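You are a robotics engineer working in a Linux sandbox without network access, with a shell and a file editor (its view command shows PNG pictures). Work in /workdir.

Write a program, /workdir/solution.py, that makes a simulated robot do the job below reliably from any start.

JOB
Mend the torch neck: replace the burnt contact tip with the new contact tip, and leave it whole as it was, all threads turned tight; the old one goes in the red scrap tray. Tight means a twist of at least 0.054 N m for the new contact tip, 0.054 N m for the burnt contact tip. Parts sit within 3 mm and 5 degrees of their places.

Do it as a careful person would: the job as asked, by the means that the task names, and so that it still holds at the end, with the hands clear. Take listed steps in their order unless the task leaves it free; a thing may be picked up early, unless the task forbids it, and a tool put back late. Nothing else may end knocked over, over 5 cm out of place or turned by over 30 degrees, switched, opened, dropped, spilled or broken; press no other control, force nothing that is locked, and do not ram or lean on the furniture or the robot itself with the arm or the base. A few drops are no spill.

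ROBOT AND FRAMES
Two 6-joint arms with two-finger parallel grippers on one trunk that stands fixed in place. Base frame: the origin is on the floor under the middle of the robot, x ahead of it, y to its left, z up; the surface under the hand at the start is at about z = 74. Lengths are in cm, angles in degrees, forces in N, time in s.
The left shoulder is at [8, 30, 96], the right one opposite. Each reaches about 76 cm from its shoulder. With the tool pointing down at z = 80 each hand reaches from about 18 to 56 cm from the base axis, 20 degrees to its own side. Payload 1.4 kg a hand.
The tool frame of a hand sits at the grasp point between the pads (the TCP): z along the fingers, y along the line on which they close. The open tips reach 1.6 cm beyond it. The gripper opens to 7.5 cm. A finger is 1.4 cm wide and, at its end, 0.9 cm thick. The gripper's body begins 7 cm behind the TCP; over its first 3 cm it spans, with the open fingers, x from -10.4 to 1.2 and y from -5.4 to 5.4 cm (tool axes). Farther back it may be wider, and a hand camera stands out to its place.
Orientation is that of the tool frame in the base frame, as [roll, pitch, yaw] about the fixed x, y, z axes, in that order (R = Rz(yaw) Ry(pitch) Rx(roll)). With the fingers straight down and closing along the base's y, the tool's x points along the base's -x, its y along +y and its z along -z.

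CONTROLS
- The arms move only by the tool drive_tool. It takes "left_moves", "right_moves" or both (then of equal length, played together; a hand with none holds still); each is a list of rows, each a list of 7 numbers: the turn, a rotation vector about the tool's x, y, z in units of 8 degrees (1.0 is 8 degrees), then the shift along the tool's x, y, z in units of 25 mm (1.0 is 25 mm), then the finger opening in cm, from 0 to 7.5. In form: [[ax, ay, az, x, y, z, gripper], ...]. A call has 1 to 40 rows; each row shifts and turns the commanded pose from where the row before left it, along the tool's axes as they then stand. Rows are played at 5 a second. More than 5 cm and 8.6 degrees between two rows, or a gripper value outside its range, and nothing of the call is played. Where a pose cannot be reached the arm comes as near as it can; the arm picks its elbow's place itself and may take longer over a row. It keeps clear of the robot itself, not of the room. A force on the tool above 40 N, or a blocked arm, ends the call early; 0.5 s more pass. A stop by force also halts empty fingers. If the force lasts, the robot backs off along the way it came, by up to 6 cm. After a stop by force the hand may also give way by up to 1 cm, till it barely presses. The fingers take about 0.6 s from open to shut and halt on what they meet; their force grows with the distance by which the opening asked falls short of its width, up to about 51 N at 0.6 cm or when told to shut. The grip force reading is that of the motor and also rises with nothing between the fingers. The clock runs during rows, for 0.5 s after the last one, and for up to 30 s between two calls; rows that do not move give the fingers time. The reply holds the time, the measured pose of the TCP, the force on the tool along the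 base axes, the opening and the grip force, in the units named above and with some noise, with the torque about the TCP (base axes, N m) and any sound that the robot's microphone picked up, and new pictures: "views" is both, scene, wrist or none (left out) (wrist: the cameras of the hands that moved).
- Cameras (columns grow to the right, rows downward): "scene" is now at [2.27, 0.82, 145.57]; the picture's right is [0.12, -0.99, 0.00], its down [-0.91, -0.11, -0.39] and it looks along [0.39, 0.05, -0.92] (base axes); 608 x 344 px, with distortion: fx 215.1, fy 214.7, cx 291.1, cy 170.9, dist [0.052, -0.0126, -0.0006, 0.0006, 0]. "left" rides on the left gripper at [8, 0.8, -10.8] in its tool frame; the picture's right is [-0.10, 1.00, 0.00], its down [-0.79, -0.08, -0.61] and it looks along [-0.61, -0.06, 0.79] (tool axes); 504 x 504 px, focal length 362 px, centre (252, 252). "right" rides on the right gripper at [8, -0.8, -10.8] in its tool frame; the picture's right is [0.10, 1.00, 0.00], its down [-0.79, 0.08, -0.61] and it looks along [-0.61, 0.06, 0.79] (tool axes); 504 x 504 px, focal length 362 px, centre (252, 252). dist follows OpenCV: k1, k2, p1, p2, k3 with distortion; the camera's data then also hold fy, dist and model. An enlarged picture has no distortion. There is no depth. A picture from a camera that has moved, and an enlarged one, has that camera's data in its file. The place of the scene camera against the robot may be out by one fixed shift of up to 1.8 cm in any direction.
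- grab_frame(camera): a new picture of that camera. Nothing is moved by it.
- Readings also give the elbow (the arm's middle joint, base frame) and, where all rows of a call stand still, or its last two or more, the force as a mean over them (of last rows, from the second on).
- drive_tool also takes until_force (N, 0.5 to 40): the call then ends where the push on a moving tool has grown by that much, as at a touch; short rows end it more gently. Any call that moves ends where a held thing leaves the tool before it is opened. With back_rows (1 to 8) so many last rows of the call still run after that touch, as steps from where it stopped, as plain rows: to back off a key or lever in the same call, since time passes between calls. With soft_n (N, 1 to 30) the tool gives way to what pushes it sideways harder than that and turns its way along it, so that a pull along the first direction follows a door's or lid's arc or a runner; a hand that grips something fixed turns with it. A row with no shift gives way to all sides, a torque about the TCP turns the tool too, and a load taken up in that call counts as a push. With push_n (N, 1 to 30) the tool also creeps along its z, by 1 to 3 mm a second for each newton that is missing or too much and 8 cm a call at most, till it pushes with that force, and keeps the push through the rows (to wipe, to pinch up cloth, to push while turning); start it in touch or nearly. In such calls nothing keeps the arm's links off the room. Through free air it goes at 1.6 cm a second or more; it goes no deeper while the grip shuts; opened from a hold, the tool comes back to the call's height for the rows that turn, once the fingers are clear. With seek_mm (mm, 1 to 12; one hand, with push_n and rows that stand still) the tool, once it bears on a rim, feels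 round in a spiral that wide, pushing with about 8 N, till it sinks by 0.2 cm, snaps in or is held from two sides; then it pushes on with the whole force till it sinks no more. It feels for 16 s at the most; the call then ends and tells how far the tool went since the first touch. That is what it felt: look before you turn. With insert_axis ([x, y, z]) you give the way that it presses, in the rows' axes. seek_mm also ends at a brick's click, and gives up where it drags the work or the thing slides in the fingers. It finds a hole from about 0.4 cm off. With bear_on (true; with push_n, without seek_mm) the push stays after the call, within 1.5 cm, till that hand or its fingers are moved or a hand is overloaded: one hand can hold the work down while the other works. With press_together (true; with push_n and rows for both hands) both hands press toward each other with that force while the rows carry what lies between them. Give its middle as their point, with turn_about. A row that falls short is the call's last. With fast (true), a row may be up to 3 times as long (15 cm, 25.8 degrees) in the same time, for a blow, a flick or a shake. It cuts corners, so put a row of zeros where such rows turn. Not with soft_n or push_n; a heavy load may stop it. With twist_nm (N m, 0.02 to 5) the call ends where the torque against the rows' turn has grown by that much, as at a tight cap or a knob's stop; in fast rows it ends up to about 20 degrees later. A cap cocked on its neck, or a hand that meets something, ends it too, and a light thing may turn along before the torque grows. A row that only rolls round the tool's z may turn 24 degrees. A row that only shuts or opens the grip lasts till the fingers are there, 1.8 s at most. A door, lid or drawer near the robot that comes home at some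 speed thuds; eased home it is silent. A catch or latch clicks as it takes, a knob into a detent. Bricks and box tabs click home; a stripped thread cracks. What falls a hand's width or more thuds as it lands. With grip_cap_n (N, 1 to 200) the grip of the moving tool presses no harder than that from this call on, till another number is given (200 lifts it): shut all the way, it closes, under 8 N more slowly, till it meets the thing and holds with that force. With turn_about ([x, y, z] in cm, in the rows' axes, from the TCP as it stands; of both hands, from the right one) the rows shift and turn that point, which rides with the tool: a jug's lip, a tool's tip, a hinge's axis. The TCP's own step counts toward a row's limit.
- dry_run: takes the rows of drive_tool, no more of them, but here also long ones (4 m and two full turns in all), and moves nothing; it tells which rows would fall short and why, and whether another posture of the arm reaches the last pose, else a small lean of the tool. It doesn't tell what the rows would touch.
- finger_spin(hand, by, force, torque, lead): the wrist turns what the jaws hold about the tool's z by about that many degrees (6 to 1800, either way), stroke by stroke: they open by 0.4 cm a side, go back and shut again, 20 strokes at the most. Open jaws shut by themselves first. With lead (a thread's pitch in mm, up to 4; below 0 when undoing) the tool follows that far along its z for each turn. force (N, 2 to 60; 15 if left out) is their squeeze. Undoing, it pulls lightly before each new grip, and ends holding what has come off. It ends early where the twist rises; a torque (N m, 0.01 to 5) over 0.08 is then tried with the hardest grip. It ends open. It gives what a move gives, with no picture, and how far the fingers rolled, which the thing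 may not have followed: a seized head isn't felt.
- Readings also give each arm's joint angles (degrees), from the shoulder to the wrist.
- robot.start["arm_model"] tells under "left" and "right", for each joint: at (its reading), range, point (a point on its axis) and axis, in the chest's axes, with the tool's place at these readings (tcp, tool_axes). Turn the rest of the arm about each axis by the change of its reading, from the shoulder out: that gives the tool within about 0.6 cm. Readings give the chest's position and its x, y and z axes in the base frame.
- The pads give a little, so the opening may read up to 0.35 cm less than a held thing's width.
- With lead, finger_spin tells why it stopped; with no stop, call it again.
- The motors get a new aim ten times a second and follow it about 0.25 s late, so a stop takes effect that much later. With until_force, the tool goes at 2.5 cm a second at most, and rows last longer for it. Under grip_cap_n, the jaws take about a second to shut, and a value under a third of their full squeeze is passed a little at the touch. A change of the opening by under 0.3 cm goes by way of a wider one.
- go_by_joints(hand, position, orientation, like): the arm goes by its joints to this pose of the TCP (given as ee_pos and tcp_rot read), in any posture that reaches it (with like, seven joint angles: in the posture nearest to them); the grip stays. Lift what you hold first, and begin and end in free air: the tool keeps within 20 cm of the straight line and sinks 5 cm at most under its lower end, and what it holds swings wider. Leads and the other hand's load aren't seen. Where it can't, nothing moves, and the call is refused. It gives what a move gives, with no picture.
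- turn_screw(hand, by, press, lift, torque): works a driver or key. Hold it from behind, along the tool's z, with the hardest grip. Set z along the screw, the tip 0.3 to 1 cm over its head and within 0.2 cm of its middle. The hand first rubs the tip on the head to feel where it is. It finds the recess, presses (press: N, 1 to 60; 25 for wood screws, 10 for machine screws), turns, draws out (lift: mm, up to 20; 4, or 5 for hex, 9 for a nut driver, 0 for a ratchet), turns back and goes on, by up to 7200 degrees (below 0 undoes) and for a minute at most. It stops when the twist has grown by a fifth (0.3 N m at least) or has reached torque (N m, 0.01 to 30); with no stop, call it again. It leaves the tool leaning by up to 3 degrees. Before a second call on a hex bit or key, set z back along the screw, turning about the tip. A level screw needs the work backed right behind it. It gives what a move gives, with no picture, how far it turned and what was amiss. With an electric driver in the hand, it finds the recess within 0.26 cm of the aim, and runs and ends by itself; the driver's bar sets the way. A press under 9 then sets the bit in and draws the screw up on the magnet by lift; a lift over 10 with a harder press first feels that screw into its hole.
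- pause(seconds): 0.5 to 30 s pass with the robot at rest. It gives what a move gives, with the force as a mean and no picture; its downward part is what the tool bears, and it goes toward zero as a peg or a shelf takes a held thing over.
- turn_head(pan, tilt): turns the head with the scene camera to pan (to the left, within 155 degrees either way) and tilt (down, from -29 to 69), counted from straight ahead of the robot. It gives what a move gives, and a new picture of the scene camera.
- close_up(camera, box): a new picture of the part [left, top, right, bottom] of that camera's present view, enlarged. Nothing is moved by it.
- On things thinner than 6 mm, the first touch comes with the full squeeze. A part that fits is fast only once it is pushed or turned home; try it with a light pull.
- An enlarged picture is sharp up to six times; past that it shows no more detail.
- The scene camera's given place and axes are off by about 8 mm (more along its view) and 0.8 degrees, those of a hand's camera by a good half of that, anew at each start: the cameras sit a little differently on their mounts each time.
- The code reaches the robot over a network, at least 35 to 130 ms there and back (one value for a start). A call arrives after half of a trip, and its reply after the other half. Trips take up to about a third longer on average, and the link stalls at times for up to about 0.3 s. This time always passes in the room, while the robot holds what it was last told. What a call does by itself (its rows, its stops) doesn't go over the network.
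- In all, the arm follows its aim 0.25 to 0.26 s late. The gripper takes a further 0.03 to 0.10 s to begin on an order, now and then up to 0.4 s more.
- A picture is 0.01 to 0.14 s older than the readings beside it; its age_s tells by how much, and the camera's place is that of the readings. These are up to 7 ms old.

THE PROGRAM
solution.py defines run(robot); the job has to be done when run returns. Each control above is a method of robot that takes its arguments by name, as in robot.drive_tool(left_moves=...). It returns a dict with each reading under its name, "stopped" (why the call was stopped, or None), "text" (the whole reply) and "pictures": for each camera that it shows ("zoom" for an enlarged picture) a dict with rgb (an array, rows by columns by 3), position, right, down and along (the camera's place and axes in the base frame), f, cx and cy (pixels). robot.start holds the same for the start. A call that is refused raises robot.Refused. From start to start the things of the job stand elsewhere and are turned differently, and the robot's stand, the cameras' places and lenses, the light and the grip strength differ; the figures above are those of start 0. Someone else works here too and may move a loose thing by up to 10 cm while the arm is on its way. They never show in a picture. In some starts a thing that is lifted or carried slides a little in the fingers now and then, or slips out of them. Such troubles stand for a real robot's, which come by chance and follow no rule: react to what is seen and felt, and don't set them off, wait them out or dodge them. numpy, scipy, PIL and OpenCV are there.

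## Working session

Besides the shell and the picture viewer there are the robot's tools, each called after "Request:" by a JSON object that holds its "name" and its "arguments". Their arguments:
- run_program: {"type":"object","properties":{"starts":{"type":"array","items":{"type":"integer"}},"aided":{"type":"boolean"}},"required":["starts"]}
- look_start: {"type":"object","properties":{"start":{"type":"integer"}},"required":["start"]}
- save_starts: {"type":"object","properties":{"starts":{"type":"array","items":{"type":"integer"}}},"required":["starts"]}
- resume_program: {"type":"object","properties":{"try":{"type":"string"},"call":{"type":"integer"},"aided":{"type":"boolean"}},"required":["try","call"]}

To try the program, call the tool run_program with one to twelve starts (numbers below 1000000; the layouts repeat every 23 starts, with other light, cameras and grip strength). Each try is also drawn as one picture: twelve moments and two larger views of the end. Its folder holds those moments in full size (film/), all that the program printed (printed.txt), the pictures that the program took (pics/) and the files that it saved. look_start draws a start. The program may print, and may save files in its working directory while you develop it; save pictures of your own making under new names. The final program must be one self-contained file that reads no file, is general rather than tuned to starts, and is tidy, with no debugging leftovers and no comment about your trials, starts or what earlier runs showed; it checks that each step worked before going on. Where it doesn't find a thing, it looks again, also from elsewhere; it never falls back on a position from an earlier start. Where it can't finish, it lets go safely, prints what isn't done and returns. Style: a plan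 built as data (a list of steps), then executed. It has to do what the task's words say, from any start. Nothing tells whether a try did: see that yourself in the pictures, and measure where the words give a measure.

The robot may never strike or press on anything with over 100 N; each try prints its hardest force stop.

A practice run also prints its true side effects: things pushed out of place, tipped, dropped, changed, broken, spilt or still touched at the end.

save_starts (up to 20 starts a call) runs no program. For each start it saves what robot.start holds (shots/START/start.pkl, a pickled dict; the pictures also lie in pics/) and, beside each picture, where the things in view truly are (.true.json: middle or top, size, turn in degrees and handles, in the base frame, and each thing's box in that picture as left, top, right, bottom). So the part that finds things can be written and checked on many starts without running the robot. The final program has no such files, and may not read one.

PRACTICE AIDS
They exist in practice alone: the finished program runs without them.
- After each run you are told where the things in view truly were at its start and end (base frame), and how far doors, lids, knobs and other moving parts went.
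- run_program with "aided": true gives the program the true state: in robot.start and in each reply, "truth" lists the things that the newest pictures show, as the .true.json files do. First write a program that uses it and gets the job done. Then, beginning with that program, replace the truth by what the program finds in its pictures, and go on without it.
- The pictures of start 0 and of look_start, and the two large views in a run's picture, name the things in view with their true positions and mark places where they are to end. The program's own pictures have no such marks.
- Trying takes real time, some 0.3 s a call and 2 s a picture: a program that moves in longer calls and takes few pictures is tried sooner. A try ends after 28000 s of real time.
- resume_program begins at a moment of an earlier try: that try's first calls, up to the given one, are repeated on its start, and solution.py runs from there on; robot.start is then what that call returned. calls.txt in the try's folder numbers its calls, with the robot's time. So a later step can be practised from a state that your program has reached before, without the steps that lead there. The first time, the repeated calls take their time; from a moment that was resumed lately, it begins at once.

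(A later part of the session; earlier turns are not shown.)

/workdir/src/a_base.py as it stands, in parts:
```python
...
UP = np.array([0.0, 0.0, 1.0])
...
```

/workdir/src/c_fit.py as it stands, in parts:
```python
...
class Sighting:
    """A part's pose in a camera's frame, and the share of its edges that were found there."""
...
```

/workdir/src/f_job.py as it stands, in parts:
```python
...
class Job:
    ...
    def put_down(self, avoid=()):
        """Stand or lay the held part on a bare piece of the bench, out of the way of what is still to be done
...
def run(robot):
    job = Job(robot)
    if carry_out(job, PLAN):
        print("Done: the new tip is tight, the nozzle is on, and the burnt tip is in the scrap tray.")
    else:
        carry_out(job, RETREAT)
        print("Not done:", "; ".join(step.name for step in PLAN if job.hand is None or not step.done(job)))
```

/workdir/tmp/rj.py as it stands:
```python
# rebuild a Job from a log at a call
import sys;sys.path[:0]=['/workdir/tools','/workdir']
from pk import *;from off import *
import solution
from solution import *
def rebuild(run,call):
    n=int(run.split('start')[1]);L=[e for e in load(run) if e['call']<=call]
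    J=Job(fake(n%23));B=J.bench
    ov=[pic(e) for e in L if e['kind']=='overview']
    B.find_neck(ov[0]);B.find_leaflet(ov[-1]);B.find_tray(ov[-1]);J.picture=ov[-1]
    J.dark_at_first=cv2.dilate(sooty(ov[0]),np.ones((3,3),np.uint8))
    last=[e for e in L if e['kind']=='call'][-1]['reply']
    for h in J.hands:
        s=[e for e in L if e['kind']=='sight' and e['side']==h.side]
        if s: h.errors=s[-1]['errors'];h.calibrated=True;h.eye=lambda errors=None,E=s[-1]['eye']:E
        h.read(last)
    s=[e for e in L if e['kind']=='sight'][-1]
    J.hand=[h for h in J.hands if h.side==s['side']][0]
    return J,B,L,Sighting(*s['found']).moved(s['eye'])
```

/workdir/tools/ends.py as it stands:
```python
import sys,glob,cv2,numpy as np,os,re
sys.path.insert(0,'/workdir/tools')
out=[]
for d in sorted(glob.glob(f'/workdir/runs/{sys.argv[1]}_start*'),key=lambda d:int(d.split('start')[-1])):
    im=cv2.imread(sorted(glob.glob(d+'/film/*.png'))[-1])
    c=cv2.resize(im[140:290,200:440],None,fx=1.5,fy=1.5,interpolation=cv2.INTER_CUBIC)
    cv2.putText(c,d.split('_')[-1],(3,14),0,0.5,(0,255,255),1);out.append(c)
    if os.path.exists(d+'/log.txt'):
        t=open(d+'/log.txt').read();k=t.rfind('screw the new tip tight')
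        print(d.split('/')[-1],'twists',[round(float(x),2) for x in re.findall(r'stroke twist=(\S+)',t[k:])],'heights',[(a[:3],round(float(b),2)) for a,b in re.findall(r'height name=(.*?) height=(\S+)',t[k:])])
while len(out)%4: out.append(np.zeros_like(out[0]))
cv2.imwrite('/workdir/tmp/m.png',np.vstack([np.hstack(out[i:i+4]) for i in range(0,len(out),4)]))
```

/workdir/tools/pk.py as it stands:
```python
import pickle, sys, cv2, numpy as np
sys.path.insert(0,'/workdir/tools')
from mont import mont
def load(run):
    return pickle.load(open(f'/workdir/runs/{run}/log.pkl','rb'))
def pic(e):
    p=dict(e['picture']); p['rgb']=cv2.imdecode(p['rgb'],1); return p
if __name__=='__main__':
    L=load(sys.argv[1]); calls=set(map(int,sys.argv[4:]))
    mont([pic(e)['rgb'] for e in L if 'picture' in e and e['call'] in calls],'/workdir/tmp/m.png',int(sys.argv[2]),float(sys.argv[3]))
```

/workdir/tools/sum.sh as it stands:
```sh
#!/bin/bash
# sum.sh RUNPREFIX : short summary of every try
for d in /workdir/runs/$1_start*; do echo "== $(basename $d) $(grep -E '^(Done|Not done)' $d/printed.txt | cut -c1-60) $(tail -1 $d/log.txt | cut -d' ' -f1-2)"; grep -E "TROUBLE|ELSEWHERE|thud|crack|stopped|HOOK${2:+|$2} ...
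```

Request:
{"name": "run_program", "arguments": {"starts": [112,113,114,115,116,117,118,119,120,121,122,125]}}

```text
start 112: the program ran to its end; ended at 821 s after 396 calls; force stops 0; side effects: none; picture: runs/036_start112/film.png
truly, at the start (base frame, cm): new contact tip middle [56.1, -24.9, 76.1], turned 20.0 degrees; gas nozzle middle [44.9, -13.0, 87.9], turned -90.0 degrees; red scrap tray top [34.4, 6.0, 74.4], turned 90.0 degrees; yellow plug middle [37.0, 40.5, 74.7], turned 0.0 degrees; blue plug middle [44.8, 40.1, 74.7], turned 0.0 degrees; red plug middle [40.9, 42.7, 74.7], turned 0.0 degrees; black plug middle [33.1, 42.1, 74.7], turned 0.0 degrees; green plug middle [29.2, 39.7, 74.7], turned 0.0 degrees; red scrap tray middle [34.4, 6.0, 75.4], turned -90.0 degrees; leaflet middle [67.1, -0.2, 87.3], turned -100.0 degrees
truly, at the end (base frame, cm): new contact tip middle [44.9, -13.0, 88.9], turned 101.0 degrees; gas nozzle middle [44.9, -13.0, 87.9], turned -19.0 degrees; burnt contact tip middle [34.7, 6.4, 76.5], turned -121.0 degrees; red scrap tray top [34.4, 6.0, 74.4], turned 90.0 degrees; green plug middle [29.2, 39.7, 74.7], turned 0.0 degrees; black plug middle [33.1, 42.1, 74.7], turned 0.0 degrees; yellow plug middle [37.0, 40.5, 74.7], turned 0.0 degrees; red plug middle [40.9, 42.7, 74.7], turned 0.0 degrees; blue plug middle [44.8, 40.1, 74.7], turned 0.0 degrees; red scrap tray middle [34.4, 6.0, 75.4], turned -90.0 degrees
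Done: the new tip is tight, the nozzle is on, and the burnt tip is in the scrap tray.

start 113: the program ran to its end; ended at 876 s after 411 calls; force stops 0; side effects: none; picture: runs/036_start113/film.png
truly, at the start (base frame, cm): new contact tip middle [41.5, -17.8, 76.1], turned 79.0 degrees; gas nozzle middle [43.8, -12.7, 87.9], turned -135.0 degrees; red scrap tray top [49.8, 8.2, 74.4], turned 45.0 degrees; red scrap tray middle [49.8, 8.2, 75.4], turned -135.0 degrees; leaflet middle [73.0, -27.6, 87.3], turned -135.0 degrees; green plug middle [69.9, 35.6, 74.7], turned -45.0 degrees; black plug middle [74.4, 34.6, 74.7], turned -45.0 degrees; yellow plug middle [76.0, 30.7, 74.7], turned -45.0 degrees; red plug middle [80.3, 29.5, 74.7], turned -45.0 degrees; blue plug middle [81.2, 24.9, 74.7], turned -45.0 degrees
truly, at the end (base frame, cm): new contact tip middle [43.8, -12.7, 88.9], turned 129.0 degrees; gas nozzle middle [43.7, -12.7, 87.9], turned -135.0 degrees; burnt contact tip middle [49.3, 7.9, 75.0], turned -49.0 degrees; red scrap tray top [49.8, 8.2, 74.4], turned 45.0 degrees; red scrap tray middle [49.8, 8.2, 75.4], turned -135.0 degrees
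Done: the new tip is tight, the nozzle is on, and the burnt tip is in the scrap tray.

start 114: the program ran to its end; ended at 910 s after 419 calls; force stops 0; side effects: none; picture: runs/036_start114/film.png
truly, at the start (base frame, cm): new contact tip middle [29.3, -5.8, 76.1], turned -14.0 degrees; gas nozzle middle [39.9, -3.0, 87.9], turned -90.0 degrees; red scrap tray top [48.7, -6.0, 74.4], turned 15.0 degrees; blue plug middle [39.8, 50.1, 74.7], turned 0.0 degrees; yellow plug middle [32.0, 50.5, 74.7], turned 0.0 degrees; red plug middle [35.9, 52.7, 74.7], turned 0.0 degrees; red scrap tray middle [48.7, -6.0, 75.4], turned -165.0 degrees; leaflet middle [72.4, -4.1, 87.3], turned -94.0 degrees
truly, at the end (base frame, cm): new contact tip middle [39.9, -3.0, 88.9], turned 26.0 degrees; gas nozzle middle [39.9, -3.0, 87.9], turned -91.0 degrees; burnt contact tip middle [49.4, -5.6, 76.5], turned -54.0 degrees; red scrap tray top [48.7, -6.0, 74.4], turned 15.0 degrees; yellow plug middle [32.0, 50.5, 74.7], turned 0.0 degrees; green plug middle [24.2, 49.7, 74.7], turned 0.0 degrees; black plug middle [28.1, 52.1, 74.7], turned 0.0 degrees; blue plug middle [39.8, 50.1, 74.7], turned 0.0 degrees; red plug middle [35.9, 52.7, 74.7], turned 0.0 degrees
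Done: the new tip is tight, the nozzle is on, and the burnt tip is in the scrap tray.

start 115: the program ran to its end; ended at 865 s after 421 calls; force stops 0; side effects: none; picture: runs/036_start115/film.png
truly, at the start (base frame, cm): new contact tip middle [52.5, -8.3, 76.1], turned -7.0 degrees; gas nozzle middle [44.9, -8.0, 87.9], turned -90.0 degrees; red scrap tray top [34.4, 11.0, 74.4], turned 90.0 degrees; yellow plug middle [37.0, 45.5, 74.7], turned 0.0 degrees; blue plug middle [44.8, 45.1, 74.7], turned 0.0 degrees; red plug middle [40.9, 47.7, 74.7], turned 0.0 degrees; green plug middle [29.2, 44.7, 74.7], turned 0.0 degrees; black plug middle [33.1, 47.1, 74.7], turned 0.0 degrees; red scrap tray middle [34.4, 11.0, 75.4], turned -90.0 degrees; leaflet middle [66.0, 0.5, 87.3], turned -91.0 degrees
truly, at the end (base frame, cm): new contact tip middle [44.9, -8.0, 88.9], turned 59.0 degrees; gas nozzle middle [44.9, -8.0, 87.9], turned -91.0 degrees; red scrap tray top [34.4, 11.0, 74.4], turned 90.0 degrees; green plug middle [29.2, 44.7, 74.7], turned 0.0 degrees; black plug middle [33.1, 47.1, 74.7], turned 0.0 degrees; yellow plug middle [37.0, 45.5, 74.7], turned 0.0 degrees; red plug middle [40.9, 47.7, 74.7], turned 0.0 degrees; blue plug middle [44.8, 45.1, 74.7], turned 0.0 degrees; red scrap tray middle [34.4, 11.0, 75.4], turned -90.0 degrees
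Done: the new tip is tight, the nozzle is on, and the burnt tip is in the scrap tray.

start 116: the program ran to its end; ended at 882 s after 410 calls; force stops 0; side effects: none; picture: runs/036_start116/film.png
truly, at the start (base frame, cm): new contact tip middle [47.4, -21.2, 76.1], turned -42.0 degrees; gas nozzle middle [44.9, -3.0, 87.9], turned -90.0 degrees; red scrap tray top [34.4, 16.0, 74.4], turned 90.0 degrees; red scrap tray middle [34.4, 16.0, 75.4], turned -90.0 degrees; yellow plug middle [37.0, 50.5, 74.7], turned 0.0 degrees; blue plug middle [44.8, 50.1, 74.7], turned 0.0 degrees; green plug middle [29.2, 49.7, 74.7], turned 0.0 degrees; red plug middle [40.9, 52.7, 74.7], turned 0.0 degrees; black plug middle [33.1, 52.1, 74.7], turned 0.0 degrees; leaflet middle [63.6, -4.1, 87.3], turned -89.0 degrees
truly, at the end (base frame, cm): new contact tip middle [44.9, -3.0, 88.9], turned 64.0 degrees; gas nozzle middle [44.9, -3.0, 87.9], turned -90.0 degrees; red scrap tray top [34.4, 16.0, 74.4], turned 90.0 degrees; green plug middle [29.2, 49.7, 74.7], turned 0.0 degrees; black plug middle [33.1, 52.1, 74.7], turned 0.0 degrees; yellow plug middle [37.0, 50.5, 74.7], turned 0.0 degrees; red plug middle [40.9, 52.7, 74.7], turned 0.0 degrees; blue plug middle [44.8, 50.1, 74.7], turned 0.0 degrees; red scrap tray middle [34.4, 16.0, 75.4], turned -90.0 degrees
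Done: the new tip is tight, the nozzle is on, and the burnt tip is in the scrap tray.

start 117: the program ran to its end; ended at 842 s after 400 calls; force stops 0; side effects: none; picture: runs/036_start117/film.png
truly, at the start (base frame, cm): new contact tip middle [42.5, 1.4, 76.1], turned 45.0 degrees; gas nozzle middle [44.9, 7.0, 87.9], turned -90.0 degrees; red scrap tray top [34.4, 26.0, 74.4], turned 90.0 degrees; red scrap tray middle [34.4, 26.0, 75.4], turned -90.0 degrees; leaflet middle [71.8, 17.6, 87.3], turned -71.0 degrees
truly, at the end (base frame, cm): new contact tip middle [44.9, 7.0, 88.9], turned 41.0 degrees; gas nozzle middle [44.9, 7.0, 87.9], turned -85.0 degrees; burnt contact tip middle [34.8, 25.9, 76.5], turned -123.0 degrees; red scrap tray top [34.4, 26.0, 74.4], turned 90.0 degrees; red scrap tray middle [34.4, 26.0, 75.4], turned -90.0 degrees; green plug middle [29.2, 59.7, 74.7], turned 0.0 degrees; yellow plug middle [37.0, 60.5, 74.7], turned 0.0 degrees; black plug middle [33.1, 62.1, 74.7], turned 0.0 degrees; blue plug middle [44.8, 60.1, 74.7], turned 0.0 degrees
Done: the new tip is tight, the nozzle is on, and the burnt tip is in the scrap tray.

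start 118: the program ran to its end; ended at 903 s after 428 calls; force stops 0; side effects: none; picture: runs/036_start118/film.png
truly, at the start (base frame, cm): new contact tip middle [62.4, 7.8, 76.1], turned -151.0 degrees; gas nozzle middle [44.9, 7.0, 87.9], turned -90.0 degrees; red scrap tray top [36.6, 4.9, 74.4], turned 49.0 degrees; red scrap tray middle [36.6, 4.9, 75.4], turned -131.0 degrees; blue plug middle [44.8, 60.1, 74.7], turned 0.0 degrees
truly, at the end (base frame, cm): new contact tip middle [44.9, 7.0, 88.9], turned -85.0 degrees; gas nozzle middle [44.9, 7.0, 87.9], turned -90.0 degrees; burnt contact tip middle [36.6, 4.4, 76.5], turned -67.0 degrees; red scrap tray top [36.6, 4.9, 74.4], turned 49.0 degrees; green plug middle [29.2, 59.7, 74.7], turned 0.0 degrees; yellow plug middle [37.0, 60.5, 74.7], turned 0.0 degrees; black plug middle [33.1, 62.1, 74.7], turned 0.0 degrees; blue plug middle [44.8, 60.1, 74.7], turned 0.0 degrees; red plug middle [40.9, 62.7, 74.7], turned 0.0 degrees; red scrap tray middle [36.6, 4.9, 75.4], turned -131.0 degrees
Done: the new tip is tight, the nozzle is on, and the burnt tip is in the scrap tray.

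start 119: the program ran to its end; ended at 886 s after 401 calls; force stops 0; side effects: none; picture: runs/036_start119/film.png
truly, at the start (base frame, cm): new contact tip middle [51.0, 7.6, 76.1], turned 132.0 degrees; gas nozzle middle [48.0, 1.3, 87.9], turned -45.0 degrees; red scrap tray top [48.2, -10.9, 74.4], turned 83.0 degrees; leaflet middle [62.7, 32.5, 87.3], turned -35.0 degrees; red scrap tray middle [48.2, -10.9, 75.4], turned -97.0 degrees
truly, at the end (base frame, cm): new contact tip middle [48.0, 1.3, 88.9], turned -112.0 degrees; gas nozzle middle [48.0, 1.4, 87.9], turned -45.0 degrees; burnt contact tip middle [48.4, -12.0, 76.5], turned -22.0 degrees; red scrap tray top [48.2, -10.9, 74.4], turned 83.0 degrees; leaflet middle [62.7, 32.5, 87.3], turned -35.0 degrees; red scrap tray middle [48.2, -10.9, 75.4], turned -97.0 degrees
Done: the new tip is tight, the nozzle is on, and the burnt tip is in the scrap tray.

start 120: the program ran to its end; ended at 881 s after 426 calls; force stops 0; side effects: none; picture: runs/036_start120/film.png
truly, at the start (base frame, cm): new contact tip middle [29.3, -9.8, 76.1], turned 148.0 degrees; gas nozzle middle [44.9, -3.0, 87.9], turned -90.0 degrees; red scrap tray top [34.4, 16.0, 74.4], turned 90.0 degrees; red scrap tray middle [34.4, 16.0, 75.4], turned -90.0 degrees; yellow plug middle [37.0, 50.5, 74.7], turned 0.0 degrees; blue plug middle [44.8, 50.1, 74.7], turned 0.0 degrees; green plug middle [29.2, 49.7, 74.7], turned 0.0 degrees; red plug middle [40.9, 52.7, 74.7], turned 0.0 degrees; black plug middle [33.1, 52.1, 74.7], turned 0.0 degrees; leaflet middle [74.5, -5.0, 87.3], turned -79.0 degrees
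truly, at the end (base frame, cm): new contact tip middle [44.9, -3.0, 88.9], turned -167.0 degrees; gas nozzle middle [44.9, -3.0, 87.9], turned -99.0 degrees; burnt contact tip middle [35.2, 17.4, 76.5], turned -3.0 degrees; red scrap tray top [34.4, 16.0, 74.4], turned 90.0 degrees; green plug middle [29.2, 49.7, 74.7], turned 0.0 degrees; black plug middle [33.1, 52.1, 74.7], turned 0.0 degrees; yellow plug middle [37.0, 50.5, 74.7], turned 0.0 degrees; red plug middle [40.9, 52.7, 74.7], turned 0.0 degrees; blue plug middle [44.8, 50.1, 74.7], turned 0.0 degrees; red scrap tray middle [34.4, 16.0, 75.4], turned -90.0 degrees
Done: the new tip is tight, the nozzle is on, and the burnt tip is in the scrap tray.

start 121: the program ran to its end; ended at 879 s after 404 calls; force stops 0; side effects: none; picture: runs/036_start121/film.png
truly, at the start (base frame, cm): new contact tip middle [49.4, -21.4, 76.1], turned 2.0 degrees; gas nozzle middle [44.9, -13.0, 87.9], turned -90.0 degrees; red scrap tray top [34.4, 6.0, 74.4], turned 90.0 degrees; yellow plug middle [37.0, 40.5, 74.7], turned 0.0 degrees; blue plug middle [44.8, 40.1, 74.7], turned 0.0 degrees; red plug middle [40.9, 42.7, 74.7], turned 0.0 degrees; black plug middle [33.1, 42.1, 74.7], turned 0.0 degrees; green plug middle [29.2, 39.7, 74.7], turned 0.0 degrees; red scrap tray middle [34.4, 6.0, 75.4], turned -90.0 degrees; leaflet middle [74.3, -3.8, 87.3], turned -74.0 degrees
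truly, at the end (base frame, cm): new contact tip middle [44.9, -13.0, 88.9], turned 76.0 degrees; gas nozzle middle [44.9, -13.0, 87.9], turned -91.0 degrees; burnt contact tip middle [34.9, 6.3, 76.5], turned -8.0 degrees; red scrap tray top [34.4, 6.0, 74.4], turned 90.0 degrees; green plug middle [29.2, 39.7, 74.7], turned 0.0 degrees; black plug middle [33.1, 42.1, 74.7], turned 0.0 degrees; yellow plug middle [37.0, 40.5, 74.7], turned 0.0 degrees; red plug middle [40.9, 42.7, 74.7], turned 0.0 degrees; blue plug middle [44.8, 40.1, 74.7], turned 0.0 degrees; red scrap tray middle [34.4, 6.0, 75.4], turned -90.0 degrees
Done: the new tip is tight, the nozzle is on, and the burnt tip is in the scrap tray.

start 122: the program ran to its end; ended at 854 s after 404 calls; force stops 0; side effects: none; picture: runs/036_start122/film.png
truly, at the start (base frame, cm): new contact tip middle [50.1, -2.1, 76.1], turned -72.0 degrees; gas nozzle middle [39.9, -3.0, 87.9], turned -90.0 degrees; red scrap tray top [29.4, 16.0, 74.4], turned 90.0 degrees; red scrap tray middle [29.4, 16.0, 75.4], turned -90.0 degrees; blue plug middle [39.8, 50.1, 74.7], turned 0.0 degrees; yellow plug middle [32.0, 50.5, 74.7], turned 0.0 degrees; red plug middle [35.9, 52.7, 74.7], turned 0.0 degrees; black plug middle [28.1, 52.1, 74.7], turned 0.0 degrees; green plug middle [24.2, 49.7, 74.7], turned 0.0 degrees; leaflet middle [63.2, -3.0, 87.3], turned -89.0 degrees
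truly, at the end (base frame, cm): new contact tip middle [39.9, -3.0, 88.9], turned -17.0 degrees; gas nozzle middle [39.9, -3.1, 87.9], turned -90.0 degrees; burnt contact tip middle [29.6, 16.3, 76.5], turned -14.0 degrees; red scrap tray top [29.4, 16.0, 74.4], turned 90.0 degrees; yellow plug middle [32.0, 50.5, 74.7], turned 0.0 degrees; green plug middle [24.2, 49.7, 74.7], turned 0.0 degrees; black plug middle [28.1, 52.1, 74.7], turned 0.0 degrees; red plug middle [35.9, 52.7, 74.7], turned 0.0 degrees; blue plug middle [39.8, 50.1, 74.7], turned 0.0 degrees; red scrap tray middle [29.4, 16.0, 75.4], turned -90.0 degrees
Done: the new tip is tight, the nozzle is on, and the burnt tip is in the scrap tray.

start 125: the program ran to its end; ended at 960 s after 445 calls; force stops 0; side effects: none; picture: runs/036_start125/film.png
truly, at the start (base frame, cm): new contact tip middle [40.4, -13.8, 76.1], turned -81.0 degrees; gas nozzle middle [43.8, -12.7, 87.9], turned -135.0 degrees; red scrap tray top [49.8, 8.2, 74.4], turned 45.0 degrees; leaflet middle [61.4, -24.8, 87.3], turned -119.0 degrees; red scrap tray middle [49.8, 8.2, 75.4], turned -135.0 degrees; green plug middle [69.9, 35.6, 74.7], turned -45.0 degrees; black plug middle [74.4, 34.6, 74.7], turned -45.0 degrees; yellow plug middle [76.0, 30.7, 74.7], turned -45.0 degrees; red plug middle [80.3, 29.5, 74.7], turned -45.0 degrees; blue plug middle [81.2, 24.9, 74.7], turned -45.0 degrees
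truly, at the end (base frame, cm): new contact tip middle [43.8, -12.7, 88.9], turned -34.0 degrees; gas nozzle middle [43.7, -12.7, 87.9], turned -133.0 degrees; burnt contact tip middle [49.5, 7.9, 75.0], turned -49.0 degrees; red scrap tray top [49.8, 8.2, 74.4], turned 45.0 degrees; leaflet middle [61.4, -24.8, 87.3], turned -119.0 degrees; red scrap tray middle [49.8, 8.2, 75.4], turned -135.0 degrees
Trouble: a place is out of the left arm's reach
Done: the new tip is tight, the nozzle is on, and the burnt tip is in the scrap tray.
```

```bash
cd /workdir; python3 tools/ends.py 036 | cut -c1-190; bash tools/sum.sh 036 "leant" | grep -v "^=="; for s in 112 120 125; do grep -E "grip |put_down|TROUBLE|STEP|drag" runs/036_start$s/log.txt | cut -c1-150; done
```

```text
036_start112 twists [0.05, 0.03, 0.04, 0.04, 0.02, 0.07, 0.09, 0.04, 0.05, 0.09, 0.1, 0.2, 0.15] heights [('new', 2.33), ('noz', -0.04)]
036_start113 twists [0.08, 0.09, 0.06, 0.02, 0.03, 0.03, 0.07, 0.04, 0.04, 0.05, 0.09, 0.08, 0.12, 0.15] heights [('new', 2.33), ('noz', -0.09)]
036_start114 twists [0.04, 0.03, 0.03, 0.03, 0.03, 0.03, 0.01, 0.07, 0.05, 0.04, 0.14, 0.18, 0.18, 0.15] heights [('new', 2.3), ('noz', -0.12)]
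036_start115 twists [0.04, 0.06, 0.05, 0.03, 0.02, 0.02, 0.04, 0.05, 0.05, 0.03, 0.12, 0.23, 0.22, 0.23] heights [('new', 2.34), ('noz', -0.12)]
036_start116 twists [0.08, 0.03, 0.02, 0.04, 0.08, 0.08, 0.06, 0.03, 0.06, 0.02, 0.1, 0.22, 0.16, 0.21] heights [('new', 2.34), ('noz', -0.04)]
036_start117 twists [0.03, 0.03, 0.04, 0.08, 0.03, 0.06, 0.08, 0.04, 0.01, 0.06, 0.14, 0.16, 0.19] heights [('new', 2.34), ('noz', -0.0)]
036_start118 twists [0.07, 0.03, 0.05, 0.04, 0.07, 0.06, 0.04, 0.04, 0.05, 0.05, 0.12, 0.15, 0.13, 0.17] heights [('new', 2.35), ('noz', -0.03)]
036_start119 twists [0.08, 0.02, 0.06, 0.11, 0.03, 0.03, 0.04, 0.04, 0.06, 0.08, 0.11, 0.16, 0.17, 0.12] heights [('new', 2.4), ('noz', -0.07)]
036_start120 twists [0.04, 0.04, 0.04, 0.08, 0.0, 0.04, 0.02, 0.02, 0.06, 0.04, 0.17, 0.15, 0.19, 0.13] heights [('new', 2.3), ('noz', -0.12)]
036_start121 twists [0.05, 0.02, 0.08, 0.05, 0.06, 0.05, 0.04, 0.06, 0.01, 0.02, 0.15, 0.19, 0.17, 0.19] heights [('new', 2.36), ('noz', -0.01)]
036_start122 twists [0.02, 0.06, 0.05, 0.07, 0.07, 0.04, -0.01, 0.0, 0.07, 0.05, 0.13, 0.19, 0.14, 0.13] heights [('new', 2.36), ('noz', -0.01)]
036_start125 twists [0.06, 0.04, 0.04, 0.06, 0.05, 0.02, 0.06, 0.01, -0.01, 0.05, 0.12, 0.25, 0.2, 0.2] heights [('new', 2.34), ('noz', -0.05)]
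#234 t487 TROUBLE what=a place is out of the left arm's reach
#0 t0 STEP name=find the torch neck and the scrap tray
#6 t10 STEP name=calibrate the hand on the neck
#44 t65 STEP name=take the nozzle off
#44 t65 grip name=nozzle hand=right yaw=-15 lean=15
#64 t100 grip name=new tip fallback=right yaw=0 lean=15
#64 t100 put_down point=[ 37.61 -14.76  74.  ] yaw=45 lean=15 bare=6.900000095367432 first=True
#72 t133 STEP name=unscrew the burnt tip
#187 t383 STEP name=put the burnt tip in the scrap tray
#198 t401 STEP name=start the new tip in its thread
#200 t408 grip name=new tip hand=right yaw=0 lean=15
#248 t483 STEP name=screw the new tip tight
#343 t739 STEP name=push the nozzle back on
#345 t744 grip name=nozzle hand=right yaw=-15 lean=15
#395 t816 STEP name=draw the hands clear
#0 t0 STEP name=find the torch neck and the scrap tray
#6 t10 STEP name=calibrate the hand on the neck
#44 t64 STEP name=take the nozzle off
#44 t64 grip name=nozzle hand=right yaw=0 lean=22
#64 t96 grip name=new tip fallback=right yaw=15 lean=15
#64 t96 put_down point=[33.35  1.33 74.  ] yaw=0 lean=15 bare=7.099999904632568 first=True
#78 t131 STEP name=unscrew the burnt tip
#209 t416 STEP name=put the burnt tip in the scrap tray
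#220 t434 STEP name=start the new tip in its thread
#222 t443 grip name=new tip hand=right yaw=15 lean=15
#272 t520 STEP name=screw the new tip tight
#373 t796 STEP name=push the nozzle back on
#375 t802 grip name=nozzle hand=right yaw=0 lean=15
#425 t875 STEP name=draw the hands clear
#0 t0 STEP name=find the torch neck and the scrap tray
#6 t10 STEP name=calibrate the hand on the neck
#44 t70 STEP name=take the nozzle off
#44 t70 grip name=nozzle hand=right yaw=-15 lean=15
#64 t107 grip name=new tip fallback=left yaw=30 lean=52
#64 t107 put_down point=[ 48.2  -18.76  74.  ] yaw=0 lean=15 bare=5.199999809265137 first=True
#72 t134 STEP name=unscrew the burnt tip
#187 t401 STEP name=put the burnt tip in the scrap tray
#199 t422 STEP name=start the new tip in its thread
#201 t431 grip name=new tip hand=left yaw=30 lean=52
#234 t487 TROUBLE what=a place is out of the left arm's reach
#238 t497 STEP name=start the new tip in its thread
#242 t507 grip name=new tip hand=right yaw=15 lean=45
#294 t596 STEP name=screw the new tip tight
#393 t875 STEP name=push the nozzle back on
#395 t880 grip name=nozzle hand=right yaw=0 lean=15
#444 t955 STEP name=draw the hands clear
```

View /workdir/tmp/m.png

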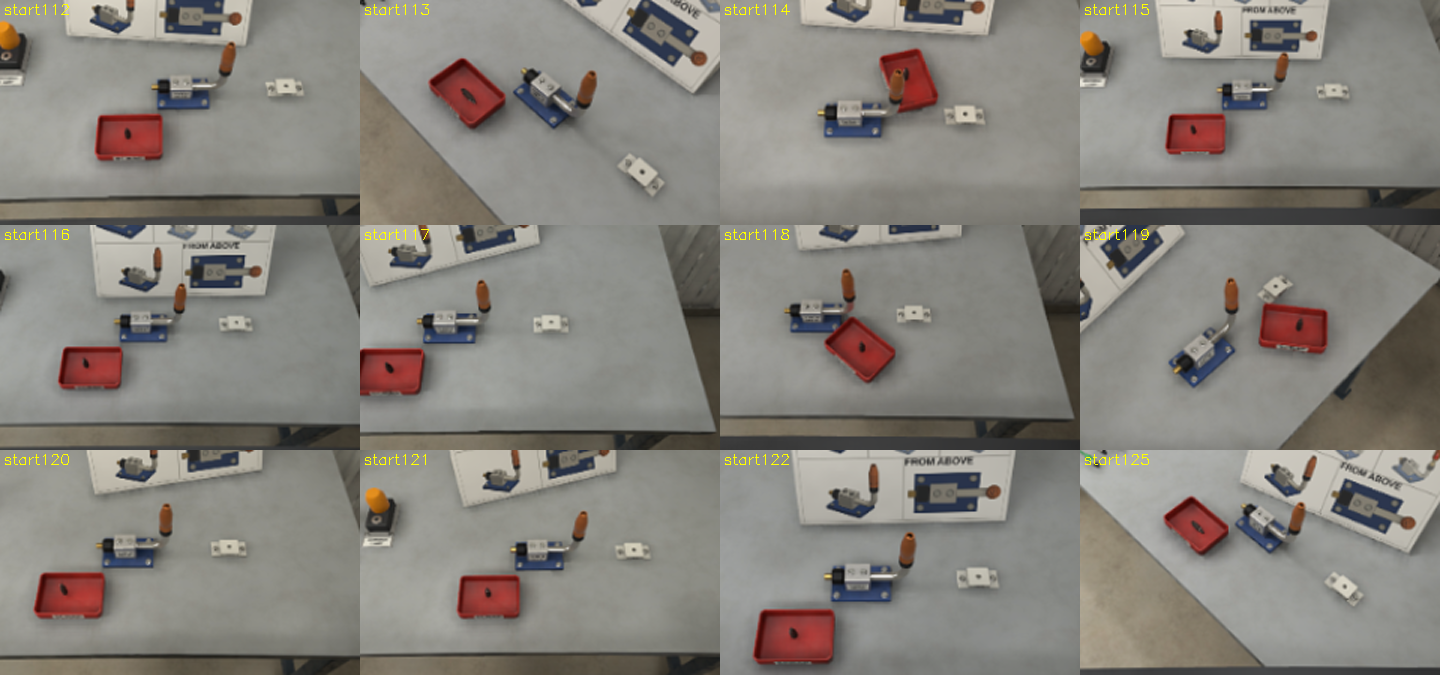

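```bash
cd /workdir; cat > tmp/f3.py <<'E'
import sys;sys.path.insert(0,'/workdir/tmp')
from rj import *
import cProfile,pstats
J,B,L,hold=rebuild('036_start121',64)
print([ (e['call'],e['kind']) for e in L[-6:]])
B.new.place=Sighting(np.r_[[e for e in L if e['kind']=='survey'][0]['likely'][0][0]],UP);B.burnt.place=Sighting(B.neck+2.4*UP,UP)
h=J.hand;h.part=B.nozzle;h.hold=hold
class Stop(Exception):pass
def go(t): raise Stop
h.go=go
def f():
    try: J.put_down()
    except Stop: pass
cProfile.run('f()','/tmp/p');pstats.Stats('/tmp/p').sort_stats('cumtime').print_stats(16)
E
python3 tmp/f3.py | cut -c1-150
```

```text
[(61, 'call'), (62, 'sight'), (62, 'grip'), (62, 'put_down'), (63, 'call'), (64, 'sight')]
Mon Dec 21 14:24:31 2026    /tmp/p

         2850871 function calls (2847433 primitive calls) in 11.118 seconds

   Ordered by: cumulative time
   List reduced from 280 to 16 due to restriction <16>

   ncalls  tottime  percall  cumtime  percall filename:lineno(function)
        1    0.000    0.000   11.118   11.118 {built-in method builtins.exec}
        1    0.000    0.000   11.118   11.118 <string>:1(<module>)
        1    0.001    0.001   11.118   11.118 /workdir/tmp/f3.py:11(f)
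        1    0.002    0.002   11.116   11.116 /workdir/solution.py:1625(put_down)
       55    0.004    0.000   10.471    0.190 /workdir/solution.py:1497(grips)
        1    0.000    0.000    7.168    7.168 /workdir/solution.py:1507(choose_grip)
      259    0.031    0.000    6.736    0.026 /workdir/solution.py:1230(grips)
     2062    0.174    0.000    6.425    0.003 /workdir/solution.py:1012(room)
     3052    0.075    0.000    6.326    0.002 /workdir/solution.py:827(distances)
     4249    0.011    0.000    5.607    0.001 {built-in method builtins.min}
     2160    0.011    0.000    5.596    0.003 /workdir/solution.py:1240(<genexpr>)
    14002    2.319    0.000    4.538    0.000 /workdir/solution.py:780(box_distances)
1425/1238    0.003    0.000    3.915    0.003 {built-in method builtins.all}
        2    0.000    0.000    3.581    1.790 {built-in method builtins.next}
        2    0.000    0.000    3.304    1.652 /workdir/solution.py:1652(<genexpr>)
        1    0.000    0.000    3.303    3.303 /workdir/solution.py:1521(handy)
```

```bash
cd /workdir; cat tools/final.sh; cat tools/build.sh; ls; wc -l src/*.py; cat src/z_drop.py; cat tools/sum.sh
```

```text
#!/bin/bash
# final.sh : the finished program, without the notes
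cd /workdir; cat src/head.py src/a_base.py src/b_arm.py src/c_fit.py src/d_eye.py src/e_hand.py src/f_job.py | grep -vE '^\s*note\(' | python3 -c "
import sys,re
s=re.sub(r'\n{4,}','\n\n\n',sys.stdin.read()).rstrip()+'\n'
open('solution.py','w').write(s)"; python3 -m py_compile solution.py; grep -n "note(" solution.py; wc solution.py
#!/bin/bash
# build.sh file... : dev build with debug hooks
cd /workdir; cat src/a_base.py src/dbg.py src/b_arm.py src/c_fit.py src/d_eye.py $(ls src/e_hand.py src/f_job.py 2>/dev/null) "$@" > solution.py; python3 -m py_compile solution.py
__pycache__
bak
log.txt
pics
runs
shots
solution.py
src
start0
tmp
tools
   116 src/a_base.py
   310 src/b_arm.py
   230 src/c_fit.py
   209 src/d_eye.py
    58 src/dbg.py
   427 src/e_hand.py
   692 src/f_job.py
     9 src/head.py
    22 src/x_dry.py
     6 src/z_dev.py
    35 src/z_drop.py
  2114 total


# dev hook: let a part fall in the middle of a carry
import random as _random, hashlib as _hash
_H = {}
def _arm_hook(robot):
    rng = _random.Random(_hash.md5(repr((robot.start["left_ee_pos"], robot.start["right_ee_pos"], SALT)).encode()).hexdigest())
    _H.update(rng=rng, name=rng.choice(NAMES), skip=0, left=1)
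    if _H["name"] == "nozzle": _H["skip"] = rng.choice([0, 1])
    log("HOOK plan", _H["name"], _H["skip"])
_travel = Hand.travel
def _hooked(self, goal):
    if self.part is not None and self.part.name == _H["name"] and _H["left"]:
        if _H["skip"]:
            _H["skip"] -= 1
        else:
            _H["left"] -= 1
            follow = self.follow
            def cut(path):
                del self.follow
                near = [i + 1 for i, q in enumerate(path) if np.linalg.norm((self.tool(q)[:3, 3] - self.bench.neck)[:2]) < 4.5]
                k = _H["rng"].choice(near) if near and NEAR else _H["rng"].randrange(1, len(path) + 1)
                aims = self.led(path)[:k]
                grips = [0.0] * len(aims); grips[-1] = 4.0
                self.send(aims + aims[-1:] * 2, grips + [4.0, 4.0])
                self.fingers(0, 5)
                log("HOOK dropped", self.part.name, k, len(path), self.tool()[:3, 3])
                self.feel()
            self.follow = cut
    return _travel(self, goal)
Hand.travel = _hooked
_run2 = run
def run(robot):
    _arm_hook(robot); _run2(robot)
SALT, NAMES, NEAR = 2, ["nozzle", "burnt tip", "new tip", "new tip"], False
#!/bin/bash
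# sum.sh RUNPREFIX : short summary of every try
for d in /workdir/runs/$1_start*; do echo "== $(basename $d) $(grep -E '^(Done|Not done)' $d/printed.txt | cut -c1-60) $(tail -1 $d/log.txt | cut -d' ' -f1-2)"; grep -E "TROUBLE|ELSEWHERE|thud|crack|stopped|HOOK${2:+|$2}" $d/log.txt | grep -v "TROUBLE what=the .* arm stopped" | cut -c1-150; done
```

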